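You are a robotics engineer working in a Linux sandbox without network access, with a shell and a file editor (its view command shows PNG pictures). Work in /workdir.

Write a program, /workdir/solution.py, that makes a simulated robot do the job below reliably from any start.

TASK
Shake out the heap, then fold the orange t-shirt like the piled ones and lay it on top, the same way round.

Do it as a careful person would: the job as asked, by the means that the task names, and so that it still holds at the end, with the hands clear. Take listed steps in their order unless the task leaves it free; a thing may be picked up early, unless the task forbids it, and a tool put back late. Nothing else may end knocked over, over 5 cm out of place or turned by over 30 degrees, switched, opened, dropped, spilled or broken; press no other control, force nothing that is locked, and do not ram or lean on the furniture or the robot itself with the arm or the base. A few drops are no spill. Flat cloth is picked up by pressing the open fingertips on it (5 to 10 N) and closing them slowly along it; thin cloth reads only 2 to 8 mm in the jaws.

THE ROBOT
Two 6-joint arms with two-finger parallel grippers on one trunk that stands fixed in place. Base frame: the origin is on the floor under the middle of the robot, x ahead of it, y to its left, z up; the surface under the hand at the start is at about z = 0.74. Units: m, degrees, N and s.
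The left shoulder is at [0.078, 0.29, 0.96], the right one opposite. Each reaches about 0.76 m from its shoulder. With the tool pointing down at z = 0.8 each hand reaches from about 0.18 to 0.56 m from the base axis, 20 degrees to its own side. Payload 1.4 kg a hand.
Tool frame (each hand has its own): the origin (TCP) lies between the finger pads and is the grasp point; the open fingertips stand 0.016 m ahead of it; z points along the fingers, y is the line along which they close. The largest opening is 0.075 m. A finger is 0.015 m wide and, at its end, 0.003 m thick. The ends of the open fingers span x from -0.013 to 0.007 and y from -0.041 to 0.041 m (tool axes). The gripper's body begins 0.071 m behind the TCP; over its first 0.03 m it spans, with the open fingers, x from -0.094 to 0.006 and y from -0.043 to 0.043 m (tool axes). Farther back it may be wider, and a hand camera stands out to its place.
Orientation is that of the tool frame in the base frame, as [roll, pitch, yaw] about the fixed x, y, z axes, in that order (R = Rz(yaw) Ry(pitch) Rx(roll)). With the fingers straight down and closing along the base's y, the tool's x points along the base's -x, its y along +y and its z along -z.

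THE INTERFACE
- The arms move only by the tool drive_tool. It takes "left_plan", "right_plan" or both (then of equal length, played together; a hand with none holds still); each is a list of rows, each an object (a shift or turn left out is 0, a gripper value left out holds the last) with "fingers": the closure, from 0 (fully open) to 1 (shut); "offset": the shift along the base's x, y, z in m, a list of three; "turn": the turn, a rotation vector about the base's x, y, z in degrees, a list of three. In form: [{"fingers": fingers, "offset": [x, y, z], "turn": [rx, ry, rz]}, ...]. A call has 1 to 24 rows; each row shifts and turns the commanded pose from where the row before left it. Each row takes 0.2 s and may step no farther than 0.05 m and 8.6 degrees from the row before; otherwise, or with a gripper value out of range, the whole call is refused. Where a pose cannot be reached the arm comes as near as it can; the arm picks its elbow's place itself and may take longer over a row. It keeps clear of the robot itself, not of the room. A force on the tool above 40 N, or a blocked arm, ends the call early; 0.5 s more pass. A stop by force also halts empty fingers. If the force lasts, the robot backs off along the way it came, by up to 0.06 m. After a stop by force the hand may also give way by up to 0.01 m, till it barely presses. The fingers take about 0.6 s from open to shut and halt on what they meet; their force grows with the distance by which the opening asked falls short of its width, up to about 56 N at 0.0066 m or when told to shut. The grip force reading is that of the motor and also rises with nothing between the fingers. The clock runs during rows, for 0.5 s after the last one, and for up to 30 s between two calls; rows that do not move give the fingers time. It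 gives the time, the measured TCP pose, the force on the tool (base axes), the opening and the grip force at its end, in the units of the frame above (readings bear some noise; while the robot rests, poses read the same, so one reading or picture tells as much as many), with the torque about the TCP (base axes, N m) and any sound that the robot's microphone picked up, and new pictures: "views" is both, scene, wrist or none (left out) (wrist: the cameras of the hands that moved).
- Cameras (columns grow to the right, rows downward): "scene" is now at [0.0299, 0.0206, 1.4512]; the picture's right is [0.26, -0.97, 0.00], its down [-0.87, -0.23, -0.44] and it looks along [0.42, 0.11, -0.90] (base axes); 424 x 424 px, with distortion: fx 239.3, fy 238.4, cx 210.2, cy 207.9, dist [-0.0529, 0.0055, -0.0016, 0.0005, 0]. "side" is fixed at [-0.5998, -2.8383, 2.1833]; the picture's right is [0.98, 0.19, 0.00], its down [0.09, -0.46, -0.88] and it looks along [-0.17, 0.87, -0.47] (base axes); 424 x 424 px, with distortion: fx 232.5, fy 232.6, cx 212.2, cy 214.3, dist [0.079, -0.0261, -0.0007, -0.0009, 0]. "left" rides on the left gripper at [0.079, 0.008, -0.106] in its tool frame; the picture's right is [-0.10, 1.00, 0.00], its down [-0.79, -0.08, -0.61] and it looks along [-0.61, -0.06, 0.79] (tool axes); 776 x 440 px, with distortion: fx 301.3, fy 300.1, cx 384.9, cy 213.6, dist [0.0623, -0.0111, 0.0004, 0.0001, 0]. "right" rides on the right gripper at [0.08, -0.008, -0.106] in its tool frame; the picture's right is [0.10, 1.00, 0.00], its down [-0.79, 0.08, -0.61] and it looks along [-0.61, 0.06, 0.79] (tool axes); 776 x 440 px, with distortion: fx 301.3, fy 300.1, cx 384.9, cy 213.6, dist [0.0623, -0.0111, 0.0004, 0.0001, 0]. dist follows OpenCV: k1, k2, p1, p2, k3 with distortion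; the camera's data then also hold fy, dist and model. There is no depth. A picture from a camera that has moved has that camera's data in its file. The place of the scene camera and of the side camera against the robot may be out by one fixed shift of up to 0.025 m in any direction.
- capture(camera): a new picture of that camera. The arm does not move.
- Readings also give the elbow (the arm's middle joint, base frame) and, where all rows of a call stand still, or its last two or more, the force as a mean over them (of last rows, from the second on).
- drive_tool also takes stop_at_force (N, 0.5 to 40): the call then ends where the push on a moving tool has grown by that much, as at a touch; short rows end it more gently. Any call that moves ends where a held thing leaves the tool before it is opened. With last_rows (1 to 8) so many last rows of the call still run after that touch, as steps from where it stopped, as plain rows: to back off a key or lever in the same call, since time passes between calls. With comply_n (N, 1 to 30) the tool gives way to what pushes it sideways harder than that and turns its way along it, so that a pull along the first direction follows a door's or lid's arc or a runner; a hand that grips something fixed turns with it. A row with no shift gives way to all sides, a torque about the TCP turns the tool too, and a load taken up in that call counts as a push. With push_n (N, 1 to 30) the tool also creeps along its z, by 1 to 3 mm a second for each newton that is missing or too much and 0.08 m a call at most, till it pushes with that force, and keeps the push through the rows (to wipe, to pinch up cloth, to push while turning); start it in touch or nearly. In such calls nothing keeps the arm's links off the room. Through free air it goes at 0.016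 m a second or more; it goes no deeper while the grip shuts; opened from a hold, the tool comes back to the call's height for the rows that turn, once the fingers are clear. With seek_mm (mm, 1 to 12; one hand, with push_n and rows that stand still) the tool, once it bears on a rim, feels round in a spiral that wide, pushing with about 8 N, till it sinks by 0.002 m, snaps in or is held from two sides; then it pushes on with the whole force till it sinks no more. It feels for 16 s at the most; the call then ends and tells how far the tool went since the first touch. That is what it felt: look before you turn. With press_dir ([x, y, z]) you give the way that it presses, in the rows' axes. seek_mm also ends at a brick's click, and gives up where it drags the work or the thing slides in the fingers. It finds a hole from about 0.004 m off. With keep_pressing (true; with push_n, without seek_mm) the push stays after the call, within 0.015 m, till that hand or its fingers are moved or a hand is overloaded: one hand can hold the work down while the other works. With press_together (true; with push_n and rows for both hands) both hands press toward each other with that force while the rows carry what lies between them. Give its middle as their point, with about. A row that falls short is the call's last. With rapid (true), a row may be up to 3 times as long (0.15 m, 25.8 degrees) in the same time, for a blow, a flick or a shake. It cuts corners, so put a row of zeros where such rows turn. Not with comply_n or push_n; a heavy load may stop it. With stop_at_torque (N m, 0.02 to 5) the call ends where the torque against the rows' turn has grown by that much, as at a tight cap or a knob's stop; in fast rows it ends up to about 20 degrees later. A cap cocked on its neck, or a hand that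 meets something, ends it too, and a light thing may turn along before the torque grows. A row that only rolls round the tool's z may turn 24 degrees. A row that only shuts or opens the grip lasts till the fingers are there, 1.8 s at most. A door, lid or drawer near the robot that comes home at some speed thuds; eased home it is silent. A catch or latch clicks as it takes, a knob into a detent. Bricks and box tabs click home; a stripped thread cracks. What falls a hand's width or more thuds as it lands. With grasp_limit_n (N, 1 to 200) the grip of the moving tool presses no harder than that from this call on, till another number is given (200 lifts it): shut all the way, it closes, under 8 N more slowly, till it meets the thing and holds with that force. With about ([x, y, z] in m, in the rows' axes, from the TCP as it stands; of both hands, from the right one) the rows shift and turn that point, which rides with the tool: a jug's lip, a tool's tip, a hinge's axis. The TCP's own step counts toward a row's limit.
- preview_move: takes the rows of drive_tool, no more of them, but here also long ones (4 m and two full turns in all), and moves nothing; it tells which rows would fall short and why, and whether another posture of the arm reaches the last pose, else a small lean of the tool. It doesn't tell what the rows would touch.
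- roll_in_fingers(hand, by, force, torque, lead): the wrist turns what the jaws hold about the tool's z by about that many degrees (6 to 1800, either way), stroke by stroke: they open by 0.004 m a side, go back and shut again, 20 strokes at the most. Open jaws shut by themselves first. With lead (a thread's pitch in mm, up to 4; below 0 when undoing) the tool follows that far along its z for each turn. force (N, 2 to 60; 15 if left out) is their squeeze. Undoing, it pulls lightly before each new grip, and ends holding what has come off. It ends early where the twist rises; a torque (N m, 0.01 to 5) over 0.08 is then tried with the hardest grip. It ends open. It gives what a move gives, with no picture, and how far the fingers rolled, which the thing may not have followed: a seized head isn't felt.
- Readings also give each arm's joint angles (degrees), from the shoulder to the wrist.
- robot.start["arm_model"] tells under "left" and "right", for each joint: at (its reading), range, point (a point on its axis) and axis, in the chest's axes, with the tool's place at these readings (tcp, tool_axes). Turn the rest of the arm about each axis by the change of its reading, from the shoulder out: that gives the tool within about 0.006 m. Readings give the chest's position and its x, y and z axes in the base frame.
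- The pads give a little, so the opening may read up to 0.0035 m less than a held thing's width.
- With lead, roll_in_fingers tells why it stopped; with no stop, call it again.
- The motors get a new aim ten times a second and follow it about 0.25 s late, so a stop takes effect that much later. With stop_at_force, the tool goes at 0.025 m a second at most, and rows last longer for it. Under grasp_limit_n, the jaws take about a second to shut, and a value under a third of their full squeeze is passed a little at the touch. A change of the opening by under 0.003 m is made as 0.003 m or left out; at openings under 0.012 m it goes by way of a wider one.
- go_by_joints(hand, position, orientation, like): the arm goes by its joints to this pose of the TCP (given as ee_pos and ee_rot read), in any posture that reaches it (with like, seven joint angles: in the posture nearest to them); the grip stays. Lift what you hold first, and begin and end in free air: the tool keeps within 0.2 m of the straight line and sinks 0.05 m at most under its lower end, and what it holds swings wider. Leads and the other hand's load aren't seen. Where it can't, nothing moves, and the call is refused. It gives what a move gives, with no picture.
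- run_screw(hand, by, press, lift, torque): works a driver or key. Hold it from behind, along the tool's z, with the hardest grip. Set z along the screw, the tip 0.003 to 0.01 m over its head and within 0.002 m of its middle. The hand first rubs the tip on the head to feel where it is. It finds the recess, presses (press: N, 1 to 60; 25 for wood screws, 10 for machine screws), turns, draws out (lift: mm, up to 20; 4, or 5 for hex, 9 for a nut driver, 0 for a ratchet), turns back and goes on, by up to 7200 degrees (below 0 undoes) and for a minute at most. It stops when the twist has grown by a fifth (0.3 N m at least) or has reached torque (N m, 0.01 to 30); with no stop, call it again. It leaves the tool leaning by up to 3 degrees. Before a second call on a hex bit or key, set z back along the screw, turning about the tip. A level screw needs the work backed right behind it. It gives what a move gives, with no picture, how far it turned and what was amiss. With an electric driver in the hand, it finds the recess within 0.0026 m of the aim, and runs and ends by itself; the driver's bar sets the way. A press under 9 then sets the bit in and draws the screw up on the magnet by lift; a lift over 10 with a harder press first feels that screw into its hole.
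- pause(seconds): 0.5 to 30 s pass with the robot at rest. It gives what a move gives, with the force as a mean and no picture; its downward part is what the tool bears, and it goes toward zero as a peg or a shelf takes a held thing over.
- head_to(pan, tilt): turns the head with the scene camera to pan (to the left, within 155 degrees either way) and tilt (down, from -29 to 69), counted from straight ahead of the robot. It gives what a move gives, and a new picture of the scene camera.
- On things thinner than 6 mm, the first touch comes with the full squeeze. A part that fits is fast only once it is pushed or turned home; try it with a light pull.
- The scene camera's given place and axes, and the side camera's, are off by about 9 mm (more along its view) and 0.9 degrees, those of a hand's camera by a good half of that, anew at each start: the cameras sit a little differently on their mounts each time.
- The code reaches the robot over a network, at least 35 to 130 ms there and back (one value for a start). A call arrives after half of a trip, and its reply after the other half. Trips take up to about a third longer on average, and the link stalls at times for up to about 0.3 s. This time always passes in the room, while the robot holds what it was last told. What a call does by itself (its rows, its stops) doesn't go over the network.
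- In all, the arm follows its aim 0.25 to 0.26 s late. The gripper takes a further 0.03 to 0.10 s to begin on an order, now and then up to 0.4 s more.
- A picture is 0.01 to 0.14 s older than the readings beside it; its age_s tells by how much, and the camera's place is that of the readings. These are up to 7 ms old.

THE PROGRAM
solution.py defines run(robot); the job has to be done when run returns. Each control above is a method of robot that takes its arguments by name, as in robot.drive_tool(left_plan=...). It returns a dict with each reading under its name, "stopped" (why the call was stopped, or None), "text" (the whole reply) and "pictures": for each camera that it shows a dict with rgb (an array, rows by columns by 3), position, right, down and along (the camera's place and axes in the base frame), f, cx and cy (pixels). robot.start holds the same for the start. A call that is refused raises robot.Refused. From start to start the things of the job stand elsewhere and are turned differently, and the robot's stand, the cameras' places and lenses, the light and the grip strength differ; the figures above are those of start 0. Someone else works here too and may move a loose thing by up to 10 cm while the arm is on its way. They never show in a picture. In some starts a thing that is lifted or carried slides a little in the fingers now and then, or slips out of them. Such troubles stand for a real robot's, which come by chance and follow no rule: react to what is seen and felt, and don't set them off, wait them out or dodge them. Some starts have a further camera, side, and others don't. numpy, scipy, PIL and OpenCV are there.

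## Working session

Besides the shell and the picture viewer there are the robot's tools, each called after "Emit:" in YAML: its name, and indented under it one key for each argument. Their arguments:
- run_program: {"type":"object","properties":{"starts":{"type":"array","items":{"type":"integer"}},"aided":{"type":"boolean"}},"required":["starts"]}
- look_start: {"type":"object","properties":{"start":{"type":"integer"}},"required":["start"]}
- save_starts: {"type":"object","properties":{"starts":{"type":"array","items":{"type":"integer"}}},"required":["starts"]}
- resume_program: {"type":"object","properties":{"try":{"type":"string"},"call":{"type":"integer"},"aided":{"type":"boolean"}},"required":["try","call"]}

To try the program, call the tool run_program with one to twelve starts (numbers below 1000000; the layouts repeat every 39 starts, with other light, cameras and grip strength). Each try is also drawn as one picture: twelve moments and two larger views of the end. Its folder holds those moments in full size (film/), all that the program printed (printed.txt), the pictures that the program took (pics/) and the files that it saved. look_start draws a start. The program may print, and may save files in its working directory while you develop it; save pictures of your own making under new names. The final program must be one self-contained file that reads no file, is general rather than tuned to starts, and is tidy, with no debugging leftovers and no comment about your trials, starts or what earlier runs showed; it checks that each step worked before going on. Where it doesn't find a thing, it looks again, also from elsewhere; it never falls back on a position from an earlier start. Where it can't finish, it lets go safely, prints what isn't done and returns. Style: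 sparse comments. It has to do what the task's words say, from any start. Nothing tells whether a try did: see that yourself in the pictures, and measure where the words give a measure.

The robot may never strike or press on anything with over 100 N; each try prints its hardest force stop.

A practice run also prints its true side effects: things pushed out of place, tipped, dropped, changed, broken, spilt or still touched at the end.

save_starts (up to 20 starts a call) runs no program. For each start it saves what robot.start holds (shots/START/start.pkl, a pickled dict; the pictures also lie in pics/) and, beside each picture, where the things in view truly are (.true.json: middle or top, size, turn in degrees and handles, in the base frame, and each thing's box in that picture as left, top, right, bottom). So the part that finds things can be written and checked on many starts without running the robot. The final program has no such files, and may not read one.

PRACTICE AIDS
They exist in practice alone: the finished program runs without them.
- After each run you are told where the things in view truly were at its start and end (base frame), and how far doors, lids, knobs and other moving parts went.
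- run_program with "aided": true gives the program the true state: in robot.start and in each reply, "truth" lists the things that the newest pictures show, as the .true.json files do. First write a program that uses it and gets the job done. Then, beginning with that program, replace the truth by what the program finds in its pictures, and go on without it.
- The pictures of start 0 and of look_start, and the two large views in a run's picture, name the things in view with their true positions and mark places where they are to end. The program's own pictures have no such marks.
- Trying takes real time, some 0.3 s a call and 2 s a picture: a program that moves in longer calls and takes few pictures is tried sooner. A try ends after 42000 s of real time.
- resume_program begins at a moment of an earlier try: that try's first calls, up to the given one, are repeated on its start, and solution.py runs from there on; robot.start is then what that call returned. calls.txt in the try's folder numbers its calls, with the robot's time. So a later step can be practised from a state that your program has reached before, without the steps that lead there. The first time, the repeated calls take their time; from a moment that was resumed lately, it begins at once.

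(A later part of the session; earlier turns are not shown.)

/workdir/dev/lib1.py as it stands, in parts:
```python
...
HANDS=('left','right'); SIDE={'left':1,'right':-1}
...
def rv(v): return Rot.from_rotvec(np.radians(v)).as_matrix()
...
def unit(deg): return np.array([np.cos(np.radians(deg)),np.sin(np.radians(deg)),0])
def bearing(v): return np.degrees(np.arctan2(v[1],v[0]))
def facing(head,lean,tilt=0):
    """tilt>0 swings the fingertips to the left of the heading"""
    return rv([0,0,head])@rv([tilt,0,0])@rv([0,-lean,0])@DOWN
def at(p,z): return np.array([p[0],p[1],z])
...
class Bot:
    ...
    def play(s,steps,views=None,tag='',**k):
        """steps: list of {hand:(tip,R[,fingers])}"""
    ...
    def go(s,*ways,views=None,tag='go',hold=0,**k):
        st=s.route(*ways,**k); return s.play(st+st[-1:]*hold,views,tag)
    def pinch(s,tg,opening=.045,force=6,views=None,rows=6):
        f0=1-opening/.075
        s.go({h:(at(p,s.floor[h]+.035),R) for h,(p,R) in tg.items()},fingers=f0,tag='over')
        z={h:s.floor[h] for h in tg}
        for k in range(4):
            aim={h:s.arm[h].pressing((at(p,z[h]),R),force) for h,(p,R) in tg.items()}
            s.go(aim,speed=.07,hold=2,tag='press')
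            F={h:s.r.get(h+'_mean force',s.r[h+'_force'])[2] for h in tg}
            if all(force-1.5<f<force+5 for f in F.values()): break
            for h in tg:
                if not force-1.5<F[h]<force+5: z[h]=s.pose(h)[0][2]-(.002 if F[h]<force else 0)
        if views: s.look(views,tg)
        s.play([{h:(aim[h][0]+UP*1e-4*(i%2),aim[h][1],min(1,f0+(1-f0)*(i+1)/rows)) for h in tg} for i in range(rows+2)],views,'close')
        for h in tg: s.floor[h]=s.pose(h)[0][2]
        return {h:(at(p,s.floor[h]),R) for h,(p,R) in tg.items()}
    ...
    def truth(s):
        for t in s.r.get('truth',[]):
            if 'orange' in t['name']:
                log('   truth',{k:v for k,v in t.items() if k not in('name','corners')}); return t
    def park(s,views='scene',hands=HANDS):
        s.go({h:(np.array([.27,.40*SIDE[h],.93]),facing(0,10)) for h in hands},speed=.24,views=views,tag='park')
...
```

View /workdir/m.png

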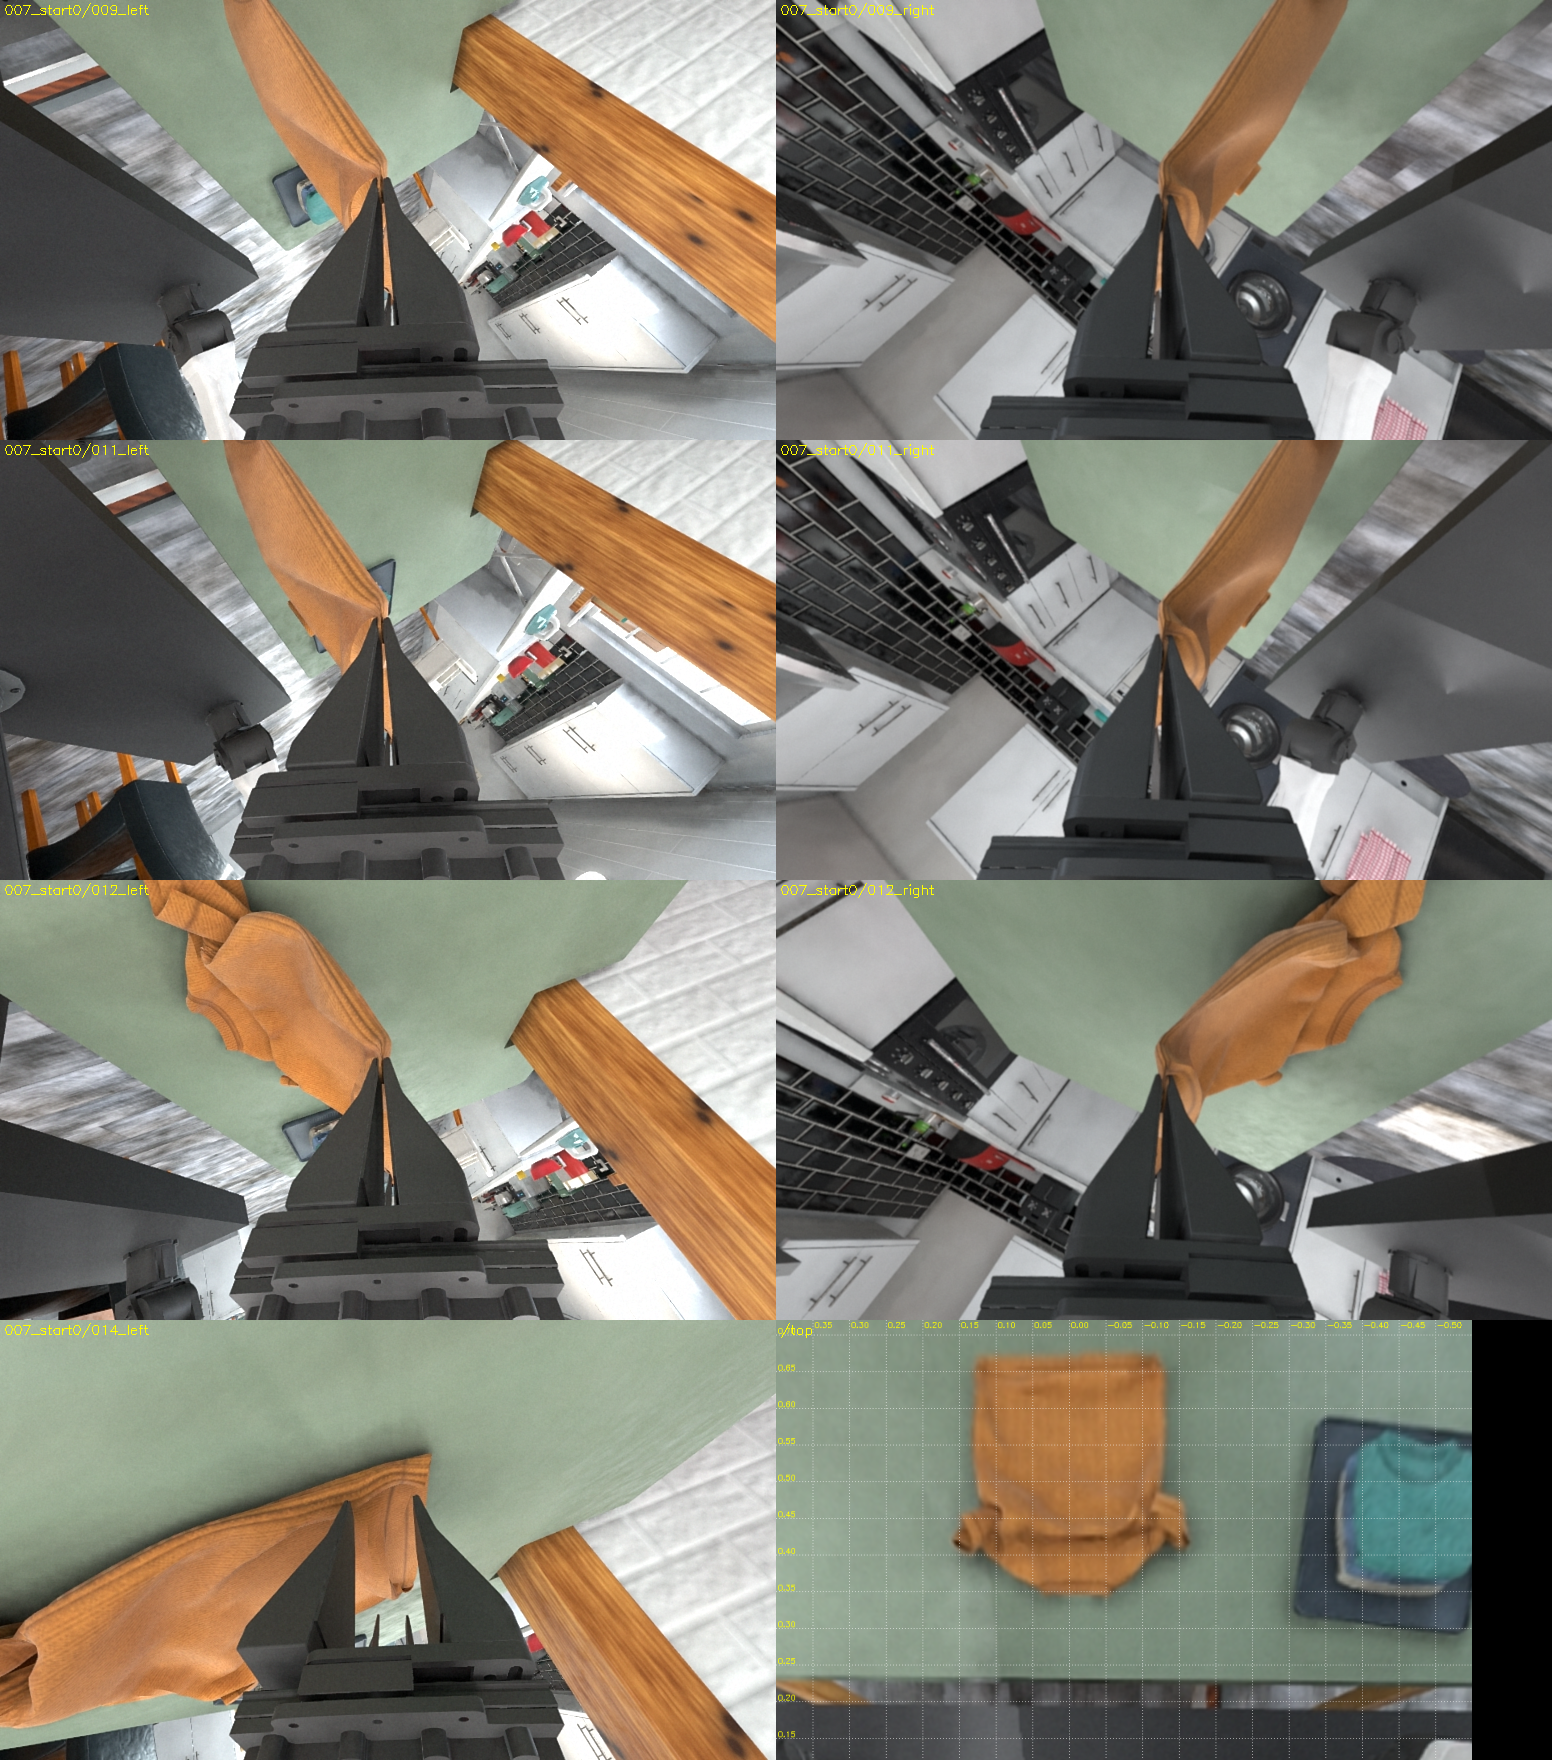

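```bash
cd /workdir; python3 - <<'E'
s=open('dev/lib1.py').read()
s=s.replace("""        s.play([{h:(aim[h][0]+UP*1e-4*(i%2),aim[h][1],min(1,f0+(1-f0)*(i+1)/rows)) for h in tg} for i in range(rows+2)],views,'close')""",
"""        fs=list(np.linspace(f0,.8,rows)[1:])+[1,None]
        s.play([{h:(aim[h][0]+UP*6e-4*(i%2),aim[h][1],f) for h in tg} for i,f in enumerate(fs)],views,'close')""")
s+='''
START=int(os.getcwd().split('start')[-1].split('_')[0]) if 'start' in os.getcwd() else 0
def frame(T):
    c=np.array(T['own_corners'])
    hem=(c[0]+c[1])/2; ang=bearing(np.array(T['neck'])-hem); ax=unit(ang); lf=unit(ang+90)
    return ang,(lambda u,v: hem+lf*u+ax*v)
'''
open('dev/lib1.py','w').write(s)
E
cat > dev/e4.py <<'E'
def V(*a): return np.array(a,float)
def side(b,ang,P):
    tg={'left':(P(-.124,.02),facing(ang,0,-20)),'right':(P(-.188,.272),facing(ang+62,35))}
    b.go({h:(at(p,.86),R) for h,(p,R) in tg.items()})
    g=b.pinch(tg,views='both')
    def hang(x,z,a,fl,fr):
        d=V(np.cos(np.radians(a)),0,np.sin(np.radians(a)))
        return {'left':(V(x,.19,z)+d*.044,rv([0,-fl,0])@facing(-90,25)),'right':(V(x,-.067,z)+d*.11,rv([0,-fr,0])@facing(-10,0,25))}
    mid={'left':(V(.33,.10,.93),facing(-40,25)),'right':(V(.50,-.07,.98),facing(30,35))}
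    b.go({h:(p+UP*.05+unit(ang+90)*.02,R) for h,(p,R) in g.items()},mid,hang(.38,1.07,90,30,42),speed=.2,views='both',tag='lift'); b.truth()
    rows=[]
    for i in range(3): rows+=[hang(.40,1.10,90,30,42),hang(.36,1.06,90,30,42)]
    b.play(rows+[hang(.38,1.07,90,30,42)]*2,views='scene',tag='shake',rapid=True); b.truth()
    b.go(hang(.27,1.06,90,30,42),speed=.15,hold=1,views='scene',tag='back'); b.truth()
    b.go(hang(.33,1.0,80,25,35),hang(.44,.88,70,15,25),speed=.17,views='both',tag='lay1'); b.truth()
    b.go(hang(.56,.76,50,10,25),speed=.15,views='both',tag='lay2'); b.truth()
    b.go(hang(.56,.745,90,5,20),hang(.56,.745,130,0,10),hang(.56,.752,170,0,5),speed=.12,views='both',tag='fold'); b.truth()
def shoulders(b,ang,P):
    tg={'left':(P(.13,.305),facing(ang-60,30)),'right':(P(-.13,.305),facing(ang+55,42))}
    b.go({h:(at(p,.86),R) for h,(p,R) in tg.items()})
    g=b.pinch(tg,views='both')
    def both(x,z,fwd,lean=30,head=65): return {h:(V(x,.03+SIDE[h]*.133,z),rv([0,-fwd,0])@facing(-head*SIDE[h],lean)) for h in HANDS}
    b.go({h:(p+UP*.05-unit(ang)*.02,R) for h,(p,R) in g.items()},both(.48,.98,15),both(.42,1.10,28),speed=.2,views='both',tag='lift'); b.truth()
    rows=[]
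    for i in range(3): rows+=[both(.44,1.13,28),both(.40,1.09,28)]
    b.play(rows+[both(.42,1.10,28)]*2,views='scene',tag='shake',rapid=True); b.truth()
    b.go(both(.62,1.08,42),speed=.2,hold=1,views='scene',tag='out'); b.truth()
    b.go(both(.54,1.0,25),both(.42,.88,5),speed=.17,views='both',tag='lay1'); b.truth()
    b.go(both(.33,.80,-5),both(.28,.76,-10),speed=.15,views='both',tag='lay2'); b.truth()
def hem(b,ang,P):
    tg={h:(P(SIDE[h]*.118,.012),facing(ang-85*SIDE[h],27)) for h in HANDS}
    b.go({h:(at(p,.85),R) for h,(p,R) in tg.items()})
    g=b.pinch(tg,views='both')
    def both(x,z,fwd,lean=27,head=85): return {h:(V(x,.03+SIDE[h]*.128,z),rv([0,-fwd,0])@facing(-head*SIDE[h],lean)) for h in HANDS}
    b.go({h:(p+UP*.06+unit(ang)*.02,R) for h,(p,R) in g.items()},both(.36,.98,15),both(.30,1.11,30),speed=.2,views='both',tag='lift'); b.truth()
    b.go(both(.25,1.11,30),speed=.15,tag='back'); b.truth()
    b.go(both(.34,1.05,30),both(.48,.92,22),both(.60,.80,22),both(.66,.765,30),speed=.24,views='both',tag='lay2'); b.truth()
def run(robot):
    b=Bot(robot); ang,P=frame(b.truth())
    b.r=robot.head_to(pan=0,tilt=62)
    [side,shoulders,hem][START//39](b,ang,P)
    b.play([{h:(*b.cmd[h],.65) for h in HANDS}],tag='open')
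    b.go({h:(b.cmd[h][0]+UP*.07,b.cmd[h][1]) for h in HANDS},speed=.12,tag='up',views='both')
    b.park(); b.truth()
E
cat dev/lib1.py dev/e4.py > solution.py
```

```text
(no output)
```

Emit:
run_program:
  starts: [0,39,78]
  aided: true

```text
start 0: the program ran to its end; ended at 41 s after 17 calls; force stops 0; side effects: none; picture: runs/008_start0/film.png
truly, at the start (base frame, m): orange baby t-shirt middle [0.484, 0.076, 0.742], its own corners (two of the hem, then the upper outer ends) [[0.283, 0.18, 0.742], [0.325, -0.085, 0.744], [0.602, -0.117, 0.743], [0.538, 0.296, 0.743]], the middle of its top edge [0.643, 0.1, 0.742], 100% lying open; folded teal t-shirt middle [0.426, -0.403, 0.794], turned -96.0 degrees; folded blue t-shirt middle [0.429, -0.406, 0.774], turned -96.0 degrees; folded cream t-shirt middle [0.426, -0.41, 0.754], turned -97.0 degrees; clothes tray middle [0.428, -0.403, 0.746], turned -96.0 degrees
truly, at the end (base frame, m): orange baby t-shirt middle [0.471, -0.063, 0.757], its own corners (two of the hem, then the upper outer ends) [[0.311, -0.016, 0.742], [0.454, -0.095, 0.757], [0.442, -0.082, 0.775], [0.412, -0.049, 0.741]], the middle of its top edge [0.539, -0.151, 0.742], 37% lying open; folded teal t-shirt middle [0.426, -0.403, 0.794], turned -96.0 degrees; folded blue t-shirt middle [0.429, -0.406, 0.774], turned -96.0 degrees; folded cream t-shirt middle [0.426, -0.41, 0.754], turned -97.0 degrees; clothes tray middle [0.428, -0.403, 0.746], turned -96.0 degrees

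start 39: the program ran to its end; ended at 36 s after 15 calls; force stops 0; side effects: none; picture: runs/008_start39/film.png
truly, at the start (base frame, m): orange baby t-shirt middle [0.484, 0.076, 0.742], its own corners (two of the hem, then the upper outer ends) [[0.283, 0.18, 0.742], [0.325, -0.085, 0.744], [0.602, -0.117, 0.743], [0.538, 0.296, 0.743]], the middle of its top edge [0.643, 0.1, 0.742], 100% lying open; folded teal t-shirt middle [0.426, -0.403, 0.794], turned -96.0 degrees; folded blue t-shirt middle [0.429, -0.406, 0.774], turned -96.0 degrees; folded cream t-shirt middle [0.426, -0.41, 0.754], turned -97.0 degrees; clothes tray middle [0.428, -0.403, 0.746], turned -96.0 degrees
truly, at the end (base frame, m): orange baby t-shirt middle [0.369, 0.034, 0.745], its own corners (two of the hem, then the upper outer ends) [[0.538, 0.155, 0.742], [0.525, -0.108, 0.742], [0.281, -0.159, 0.759], [0.293, 0.236, 0.754]], the middle of its top edge [0.335, 0.041, 0.748], 82% lying open; folded teal t-shirt middle [0.426, -0.403, 0.794], turned -96.0 degrees; folded blue t-shirt middle [0.429, -0.406, 0.774], turned -96.0 degrees; folded cream t-shirt middle [0.426, -0.41, 0.754], turned -97.0 degrees; clothes tray middle [0.428, -0.403, 0.746], turned -96.0 degrees

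start 78: the program ran to its end; ended at 31 s after 16 calls; force stops 0; side effects: none; picture: runs/008_start78/film.png
truly, at the start (base frame, m): orange baby t-shirt middle [0.484, 0.076, 0.742], its own corners (two of the hem, then the upper outer ends) [[0.283, 0.18, 0.742], [0.325, -0.085, 0.744], [0.602, -0.117, 0.743], [0.538, 0.296, 0.743]], the middle of its top edge [0.643, 0.1, 0.742], 100% lying open; folded teal t-shirt middle [0.426, -0.403, 0.794], turned -96.0 degrees; folded blue t-shirt middle [0.429, -0.406, 0.774], turned -96.0 degrees; folded cream t-shirt middle [0.426, -0.41, 0.754], turned -97.0 degrees; clothes tray middle [0.428, -0.403, 0.746], turned -96.0 degrees
truly, at the end (base frame, m): orange baby t-shirt middle [0.515, 0.025, 0.746], its own corners (two of the hem, then the upper outer ends) [[0.652, 0.159, 0.759], [0.673, -0.101, 0.765], [0.414, -0.148, 0.748], [0.422, 0.2, 0.741]], the middle of its top edge [0.354, 0.023, 0.742], 92% lying open; folded teal t-shirt middle [0.426, -0.403, 0.794], turned -96.0 degrees; folded blue t-shirt middle [0.429, -0.406, 0.774], turned -96.0 degrees; folded cream t-shirt middle [0.426, -0.41, 0.754], turned -97.0 degrees; clothes tray middle [0.428, -0.403, 0.746], turned -96.0 degrees
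```

```bash
cd /workdir; cat > dev/sm.py <<'E'
import sys,glob,cv2,numpy as np
# scene crops of runs, one block per run
sys.path.insert(0,'/workdir/dev')
rows=[]; cols=6; S=330
for d in sys.argv[1:]:
    fs=sorted(glob.glob(d+'/pics/*_scene.png'))[1:]
    ims=[]
    for f in fs:
        i=cv2.imread(f)[70:290,95:315]; i=cv2.resize(i,(S,S),interpolation=cv2.INTER_CUBIC)
        cv2.putText(i,d.split('/')[-1][4:]+' '+f.split('/')[-1][:3],(4,14),0,.45,(0,255,255),1); ims.append(i)
    while len(ims)%cols: ims.append(np.zeros((S,S,3),np.uint8))
    rows+=[np.hstack(ims[i:i+cols]) for i in range(0,len(ims),cols)]
cv2.imwrite('/workdir/m.png',np.vstack(rows))
E
for d in runs/008*; do grep -A2 -E "^(close|press)" $d/log.txt | cut -c1-150; done; python3 dev/sm.py runs/008*
```

```text
press      t=7.2 real=11 
     l [ 0.34  -0.066  0.751] err [  6. -12.  31.] [-3. -1. -0.] F [-1.99, 3.52, 11.54] gap 0.0449 0.1
     r [ 0.592 -0.099  0.743] err [12.  8. 34.] [ 2. -3. -0.] F [-5.42, -1.62, 8.14] gap 0.0452 0.3
press      t=8.4 real=18 
     l [ 0.34  -0.066  0.752] err [  7. -11.  23.] [-3. -1. -0.] F [0.56, 0.56, 7.97] gap 0.0449 0.0
     r [ 0.592 -0.099  0.743] err [12.  8. 34.] [ 2. -3. -0.] F [-4.76, -1.29, 8.09] gap 0.0452 0.3
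close      t=20.8 real=91 
     l [ 0.34  -0.063  0.746] err [ 7. -8. 17.] [-2. -1.  0.] F [-1.4, 1.9, 6.6] gap 0.0 38.0
     r [ 0.592 -0.096  0.743] err [12. 11. 34.] [ 3. -2.  0.] F [-7.0, -1.1, 8.1] gap 0.0043 6.4
press      t=7.1 real=10 
     l [0.575 0.224 0.745] err [12. -3. 30.] [-1. -3. -0.] F [-1.04, 0.21, 9.91] gap 0.0449 0.1
     r [ 0.619 -0.036  0.744] err [18. 12. 43.] [ 3. -4.  0.] F [-4.55, -2.01, 7.73] gap 0.0449 0.5
close      t=19.8 real=72 
     l [0.578 0.22  0.746] err [16. -8. 31.] [-3. -3. -0.] F [-1.4, -0.3, 8.8] gap 0.0034 12.0
     r [ 0.623 -0.03   0.744] err [22. 18. 43.] [ 4. -5.  1.] F [1.5, 0.4, 7.0] gap 0.0028 56.6
press      t=7.6 real=8 
     l [0.293 0.171 0.745] err [ 8. -4. 11.] [-1. -1.  0.] F [-5.15, 1.2, 16.06] gap 0.0447 0.0
     r [ 0.329 -0.073  0.742] err [ 7.  6. 13.] [ 2. -1.  0.] F [-2.31, -0.96, 8.05] gap 0.045 0.0
press      t=8.8 real=14 
     l [0.292 0.17  0.745] err [ 7. -4.  9.] [-1. -1.  0.] F [-3.51, 0.95, 13.39] gap 0.0447 0.0
     r [ 0.329 -0.073  0.742] err [ 7.  6. 13.] [ 2. -1.  0.] F [-1.97, -0.83, 8.13] gap 0.045 0.1
press      t=9.9 real=20 
     l [0.292 0.169 0.745] err [ 7. -5.  8.] [-1. -1. -0.] F [-3.14, 1.79, 12.3] gap 0.0447 0.1
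     r [ 0.329 -0.073  0.742] err [ 7.  6. 13.] [ 2. -1.  0.] F [-2.29, -0.98, 8.55] gap 0.0447 0.1
press      t=11.1 real=25 
     l [0.292 0.169 0.745] err [ 7. -5.  8.] [-1. -1. -0.] F [-2.85, 1.37, 11.71] gap 0.0447 0.1
     r [ 0.329 -0.073  0.742] err [ 7.  6. 13.] [ 2. -1.  0.] F [-2.16, -1.02, 8.76] gap 0.0447 0.1
close      t=18.8 real=65 
     l [0.299 0.168 0.745] err [14. -7.  9.] [-1. -3. -0.] F [-0.5, 0.9, 7.7] gap 0.0042 6.7
     r [ 0.337 -0.068  0.742] err [15. 11. 13.] [ 2. -3.  0.] F [0.8, 0.4, 5.3] gap 0.0044 6.0
```

View /workdir/m.png

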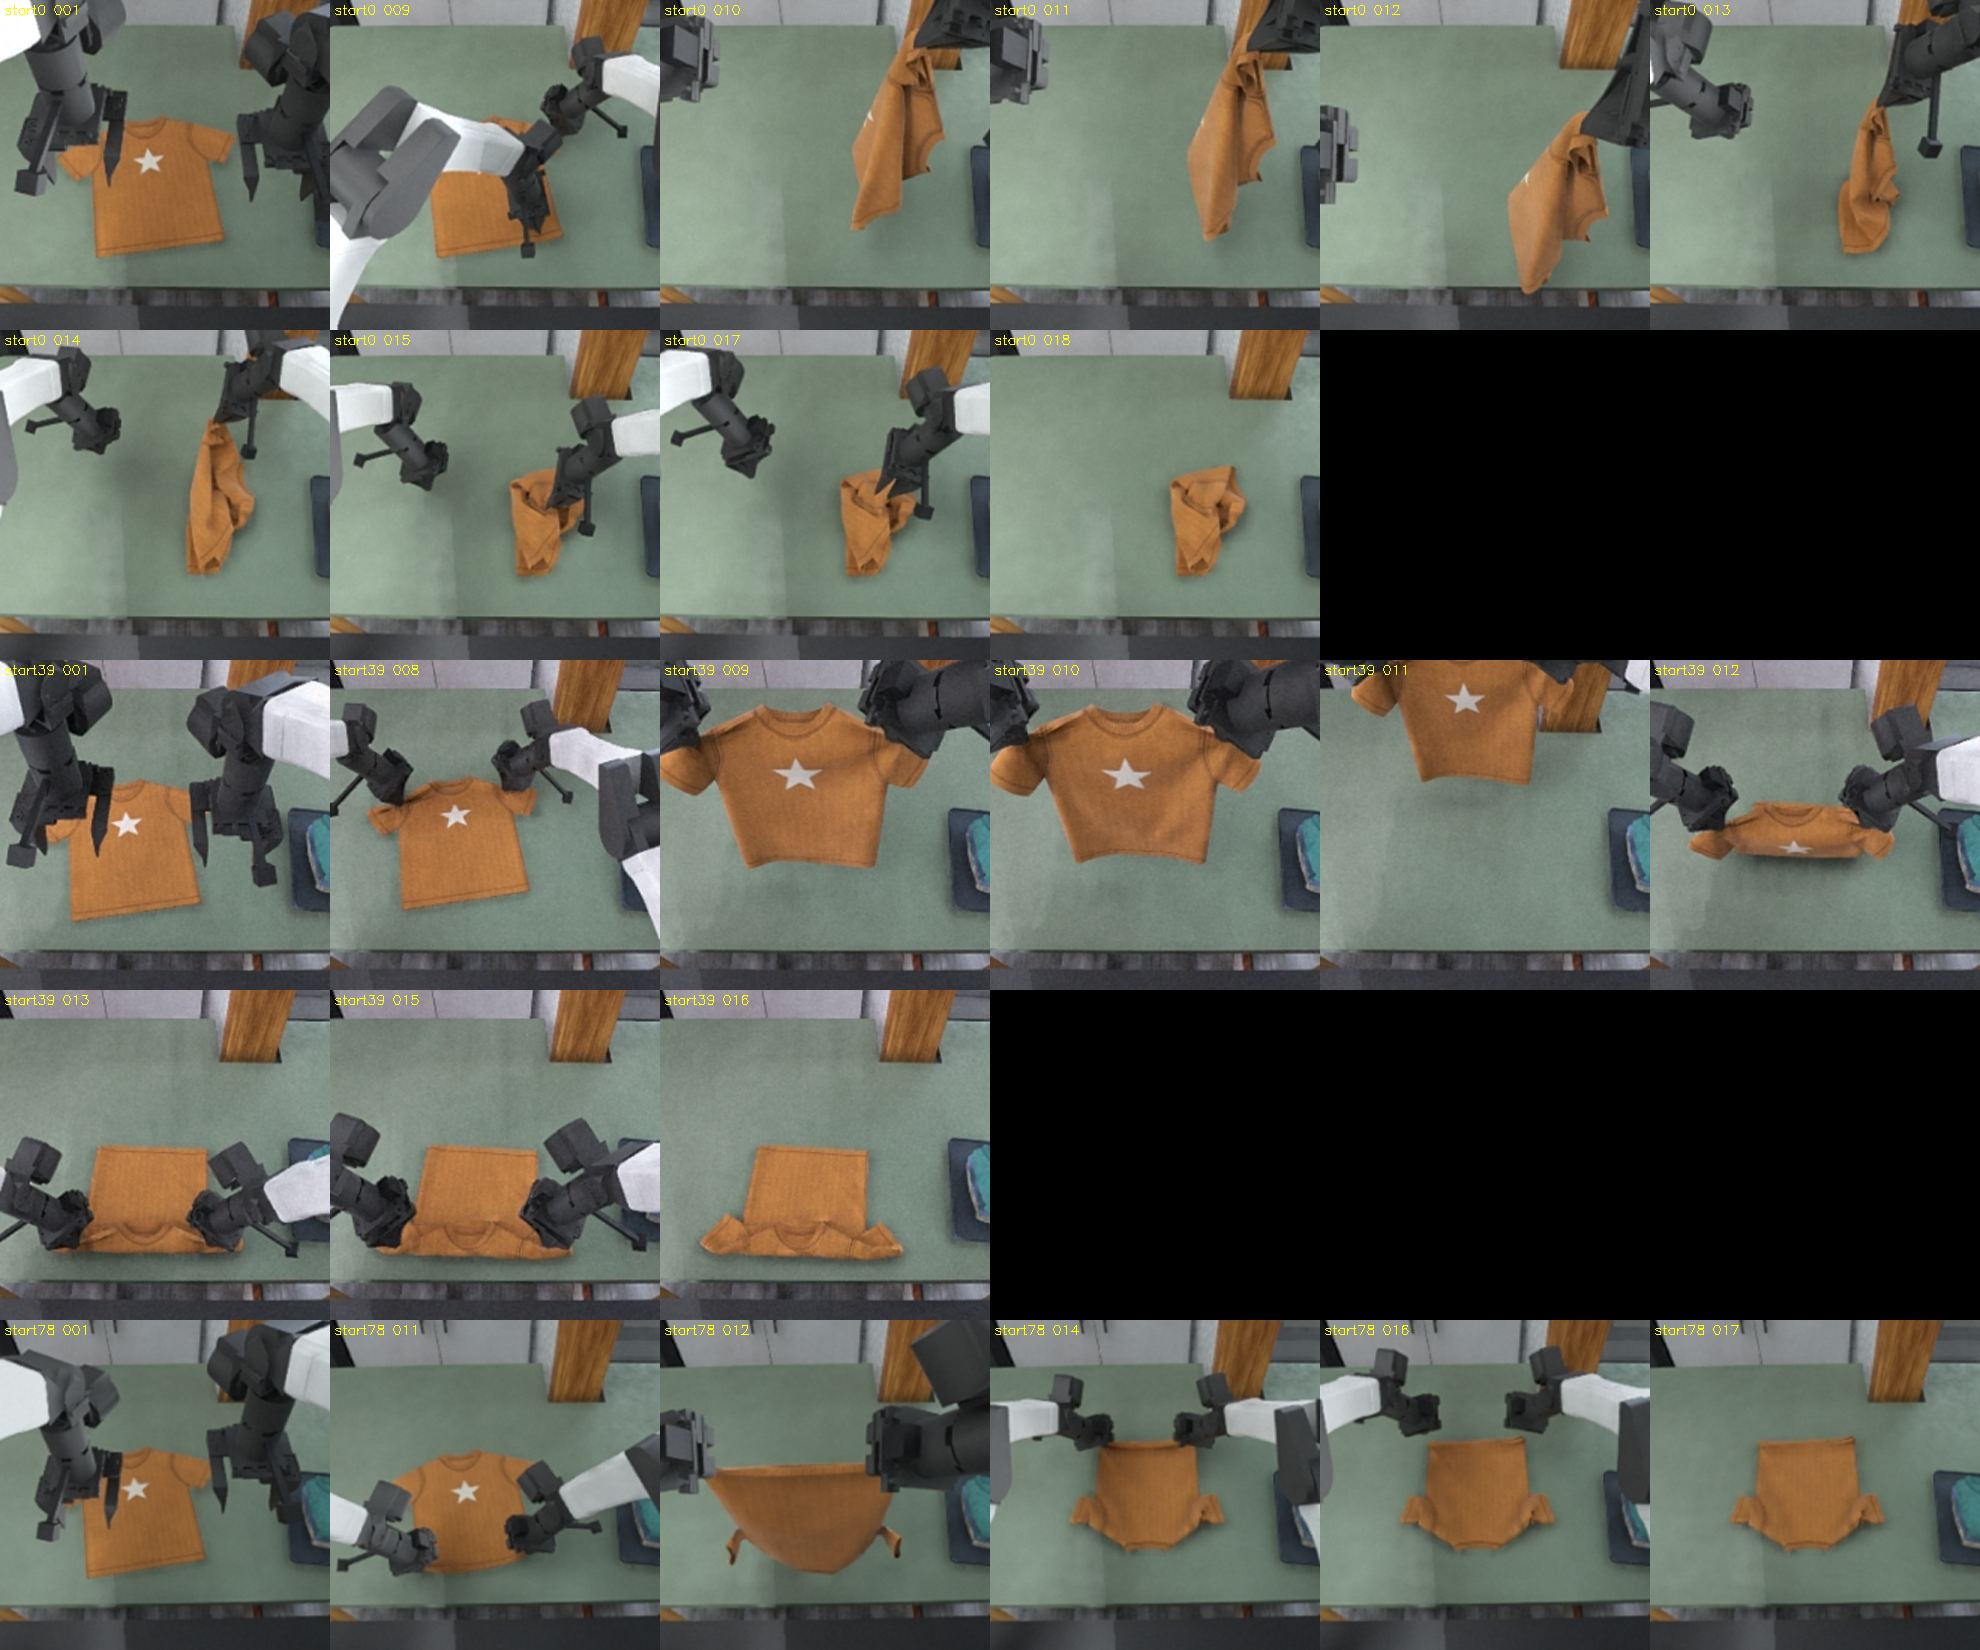

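```bash
cd /workdir; python3 - <<'E'
s=open('dev/lib1.py').read()
s=s.replace("UP*6e-4*(i%2)","UP*15e-4*(i%2)")
s=s.replace("if all(force-1.5<f<force+5 for f in F.values()): break","if all(force-1.5<f<force+8 for f in F.values()): break").replace("if not force-1.5<F[h]<force+5:","if not force-1.5<F[h]<force+8:")
s+="def V(*a): return np.array(a,float)\n"
open('dev/lib1.py','w').write(s)
E
cat > dev/e5.py <<'E'
def side(b,ang,P):
    tg={'left':(P(-.120,.018),facing(ang-30,10)),'right':(P(-.188,.272),facing(ang+62,35))}
    b.go({h:(at(p,.86),R) for h,(p,R) in tg.items()})
    g=b.pinch(tg,views='both')
    def hang(x,z,a,fl,fr):
        d=V(np.cos(np.radians(a)),0,np.sin(np.radians(a)))
        return {'left':(V(x,.19,z)+d*.044,rv([0,-fl,0])@facing(-105,15)),'right':(V(x,-.073,z)+d*.11,rv([0,-fr,0])@facing(-10,0,25))}
    mid={'left':(V(.33,.10,.93),facing(-55,20)),'right':(V(.51,-.08,.98),facing(30,35))}
    b.go({h:(p+UP*.05+unit(ang+90)*.02,R) for h,(p,R) in g.items()},mid,hang(.38,1.07,90,30,42),speed=.2,views='both',tag='lift'); b.truth()
    b.go(hang(.25,1.06,90,30,42),speed=.15,hold=1,views='scene',tag='back'); b.truth()
    b.go(hang(.33,1.0,80,25,35),hang(.45,.88,70,15,25),speed=.2,views='both',tag='lay1'); b.truth()
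    b.go(hang(.56,.76,50,10,25),speed=.18,views='both',tag='lay2'); b.truth()
    b.go(hang(.56,.745,90,5,20),hang(.56,.745,130,0,10),hang(.56,.752,170,0,5),speed=.12,views='both',tag='fold'); b.truth()
def line(b,ang,P,hemhead):
    tg={'left':(P(.08,.322),facing(ang,32)),'right':(P(.08,.012),facing(ang+hemhead,25 if hemhead else 10))}
    b.go({h:(at(p,.86),R) for h,(p,R) in tg.items()})
    g=b.pinch(tg,views='both')
    def both(y,z,ll,lr): return {'left':(V(.595,y,z),facing(0,ll)),'right':(V(.275,y,z),rv([0,-lr,0])@facing(hemhead,25 if hemhead else 10,0 if hemhead else 20))}
    b.go({h:(p+UP*.06-unit(ang+90)*.01,R) for h,(p,R) in g.items()},both(.12,.92,40,5),both(.12,1.05,48,15),speed=.2,views='both',tag='lift'); b.truth()
    b.go(both(.06,1.0,45,12),both(0,.93,42,8),both(-.04,.885,42,5),speed=.15,views='both',tag='lay1'); b.truth()
    b.go(both(.02,.89,40,5),both(.09,.87,38,3),speed=.12,views='both',tag='lay2'); b.truth()
    b.go(both(.14,.82,35,0),both(.17,.76,32,0),speed=.12,views='both',tag='lay3'); b.truth()
def run(robot):
    b=Bot(robot); ang,P=frame(b.truth())
    b.r=robot.head_to(pan=0,tilt=62)
    [lambda:line(b,ang,P,85),lambda:line(b,ang,P,0),lambda:side(b,ang,P)][START//39]()
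    b.play([{h:(*b.cmd[h],.65) for h in HANDS}],tag='open')
    b.go({h:(b.cmd[h][0]+UP*.07,b.cmd[h][1]) for h in HANDS},speed=.12,tag='up',views='both')
    b.park(); b.truth()
E
cat dev/lib1.py dev/e5.py > solution.py
```

```text
(no output)
```

Emit:
run_program:
  starts: [0,39,78]
  aided: true

```text
start 0: the program ran to its end; ended at 24 s after 14 calls; force stops 0; side effects: none; picture: runs/009_start0/film.png
truly, at the start (base frame, m): orange baby t-shirt middle [0.484, 0.076, 0.742], its own corners (two of the hem, then the upper outer ends) [[0.283, 0.18, 0.742], [0.325, -0.085, 0.744], [0.602, -0.117, 0.743], [0.538, 0.296, 0.743]], the middle of its top edge [0.643, 0.1, 0.742], 100% lying open; folded teal t-shirt middle [0.426, -0.403, 0.794], turned -96.0 degrees; folded blue t-shirt middle [0.429, -0.406, 0.774], turned -96.0 degrees; folded cream t-shirt middle [0.426, -0.41, 0.754], turned -97.0 degrees; clothes tray middle [0.428, -0.403, 0.746], turned -96.0 degrees
truly, at the end (base frame, m): orange baby t-shirt middle [0.343, -0.022, 0.749], its own corners (two of the hem, then the upper outer ends) [[0.274, -0.178, 0.746], [0.245, -0.173, 0.742], [0.441, 0.02, 0.747], [0.355, 0.078, 0.753]], the middle of its top edge [0.43, 0.108, 0.742], 39% lying open; folded teal t-shirt middle [0.426, -0.403, 0.794], turned -96.0 degrees; folded blue t-shirt middle [0.429, -0.406, 0.774], turned -96.0 degrees; folded cream t-shirt middle [0.426, -0.41, 0.754], turned -97.0 degrees; clothes tray middle [0.428, -0.403, 0.746], turned -96.0 degrees

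start 39: the program ran to its end; ended at 29 s after 14 calls; force stops 0; side effects: none; picture: runs/009_start39/film.png
truly, at the start (base frame, m): orange baby t-shirt middle [0.484, 0.076, 0.742], its own corners (two of the hem, then the upper outer ends) [[0.283, 0.18, 0.742], [0.325, -0.085, 0.744], [0.602, -0.117, 0.743], [0.538, 0.296, 0.743]], the middle of its top edge [0.643, 0.1, 0.742], 100% lying open; folded teal t-shirt middle [0.426, -0.403, 0.794], turned -96.0 degrees; folded blue t-shirt middle [0.429, -0.406, 0.774], turned -96.0 degrees; folded cream t-shirt middle [0.426, -0.41, 0.754], turned -97.0 degrees; clothes tray middle [0.428, -0.403, 0.746], turned -96.0 degrees
truly, at the end (base frame, m): orange baby t-shirt middle [0.453, 0.118, 0.746], its own corners (two of the hem, then the upper outer ends) [[0.279, 0.18, 0.742], [0.267, 0.013, 0.748], [0.529, 0.079, 0.741], [0.525, 0.125, 0.741]], the middle of its top edge [0.611, 0.126, 0.742], 72% lying open; folded teal t-shirt middle [0.426, -0.403, 0.794], turned -96.0 degrees; folded blue t-shirt middle [0.429, -0.406, 0.774], turned -96.0 degrees; folded cream t-shirt middle [0.426, -0.41, 0.754], turned -97.0 degrees; clothes tray middle [0.428, -0.403, 0.746], turned -96.0 degrees
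go stopped in row 9 (left hand): the arm was blocked (arm near the other arm); the commanded pose is now the measured one

start 78: the program ran to its end; ended at 28 s after 15 calls; force stops 0; side effects: none; picture: runs/009_start78/film.png
truly, at the start (base frame, m): orange baby t-shirt middle [0.484, 0.076, 0.742], its own corners (two of the hem, then the upper outer ends) [[0.283, 0.18, 0.742], [0.325, -0.085, 0.744], [0.602, -0.117, 0.743], [0.538, 0.296, 0.743]], the middle of its top edge [0.643, 0.1, 0.742], 100% lying open; folded teal t-shirt middle [0.426, -0.403, 0.794], turned -96.0 degrees; folded blue t-shirt middle [0.429, -0.406, 0.774], turned -96.0 degrees; folded cream t-shirt middle [0.426, -0.41, 0.754], turned -97.0 degrees; clothes tray middle [0.428, -0.403, 0.746], turned -96.0 degrees
truly, at the end (base frame, m): orange baby t-shirt middle [0.494, 0.043, 0.746], its own corners (two of the hem, then the upper outer ends) [[0.431, 0.23, 0.742], [0.5, 0.197, 0.745], [0.423, -0.065, 0.75], [0.338, -0.012, 0.744]], the middle of its top edge [0.531, -0.109, 0.742], 61% lying open; folded teal t-shirt middle [0.426, -0.403, 0.794], turned -96.0 degrees; folded blue t-shirt middle [0.429, -0.406, 0.774], turned -96.0 degrees; folded cream t-shirt middle [0.426, -0.41, 0.754], turned -97.0 degrees; clothes tray middle [0.428, -0.403, 0.746], turned -96.0 degrees
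```

```bash
cd /workdir; for d in runs/009*; do grep -A2 -E "^(close)" $d/log.txt | cut -c1-150; done; python3 dev/sm.py runs/009*
```

```text
close      t=10.5 real=30 
     l [0.607 0.17  0.747] err [ 24. -11.  38.] [-2. -5. -0.] F [-4.8, 1.3, 8.0] gap 0.0043 9.4
     r [0.311 0.127 0.744] err [17. 18. 25.] [ 4. -4. -0.] F [-1.4, -2.1, 7.9] gap 0.002 55.9
close      t=14.3 real=62 
     l [0.602 0.173 0.748] err [19. -8. 38.] [-2. -5. -0.] F [-2.8, -0.5, 6.8] gap 0.0048 6.1
     r [0.303 0.123 0.744] err [ 7.  7. 23.] [ 2. -1.  0.] F [-1.2, -1.8, 4.1] gap 0.0042 17.3
close      t=10.0 real=38 
     l [ 0.336 -0.066  0.744] err [ 4. -9. 21.] [-2. -1. -0.] F [-2.2, 2.5, 7.1] gap 0.0036 9.2
     r [ 0.593 -0.097  0.743] err [13. 11. 34.] [ 3. -2.  0.] F [-2.6, -0.1, 7.4] gap 0.0029 55.9
```

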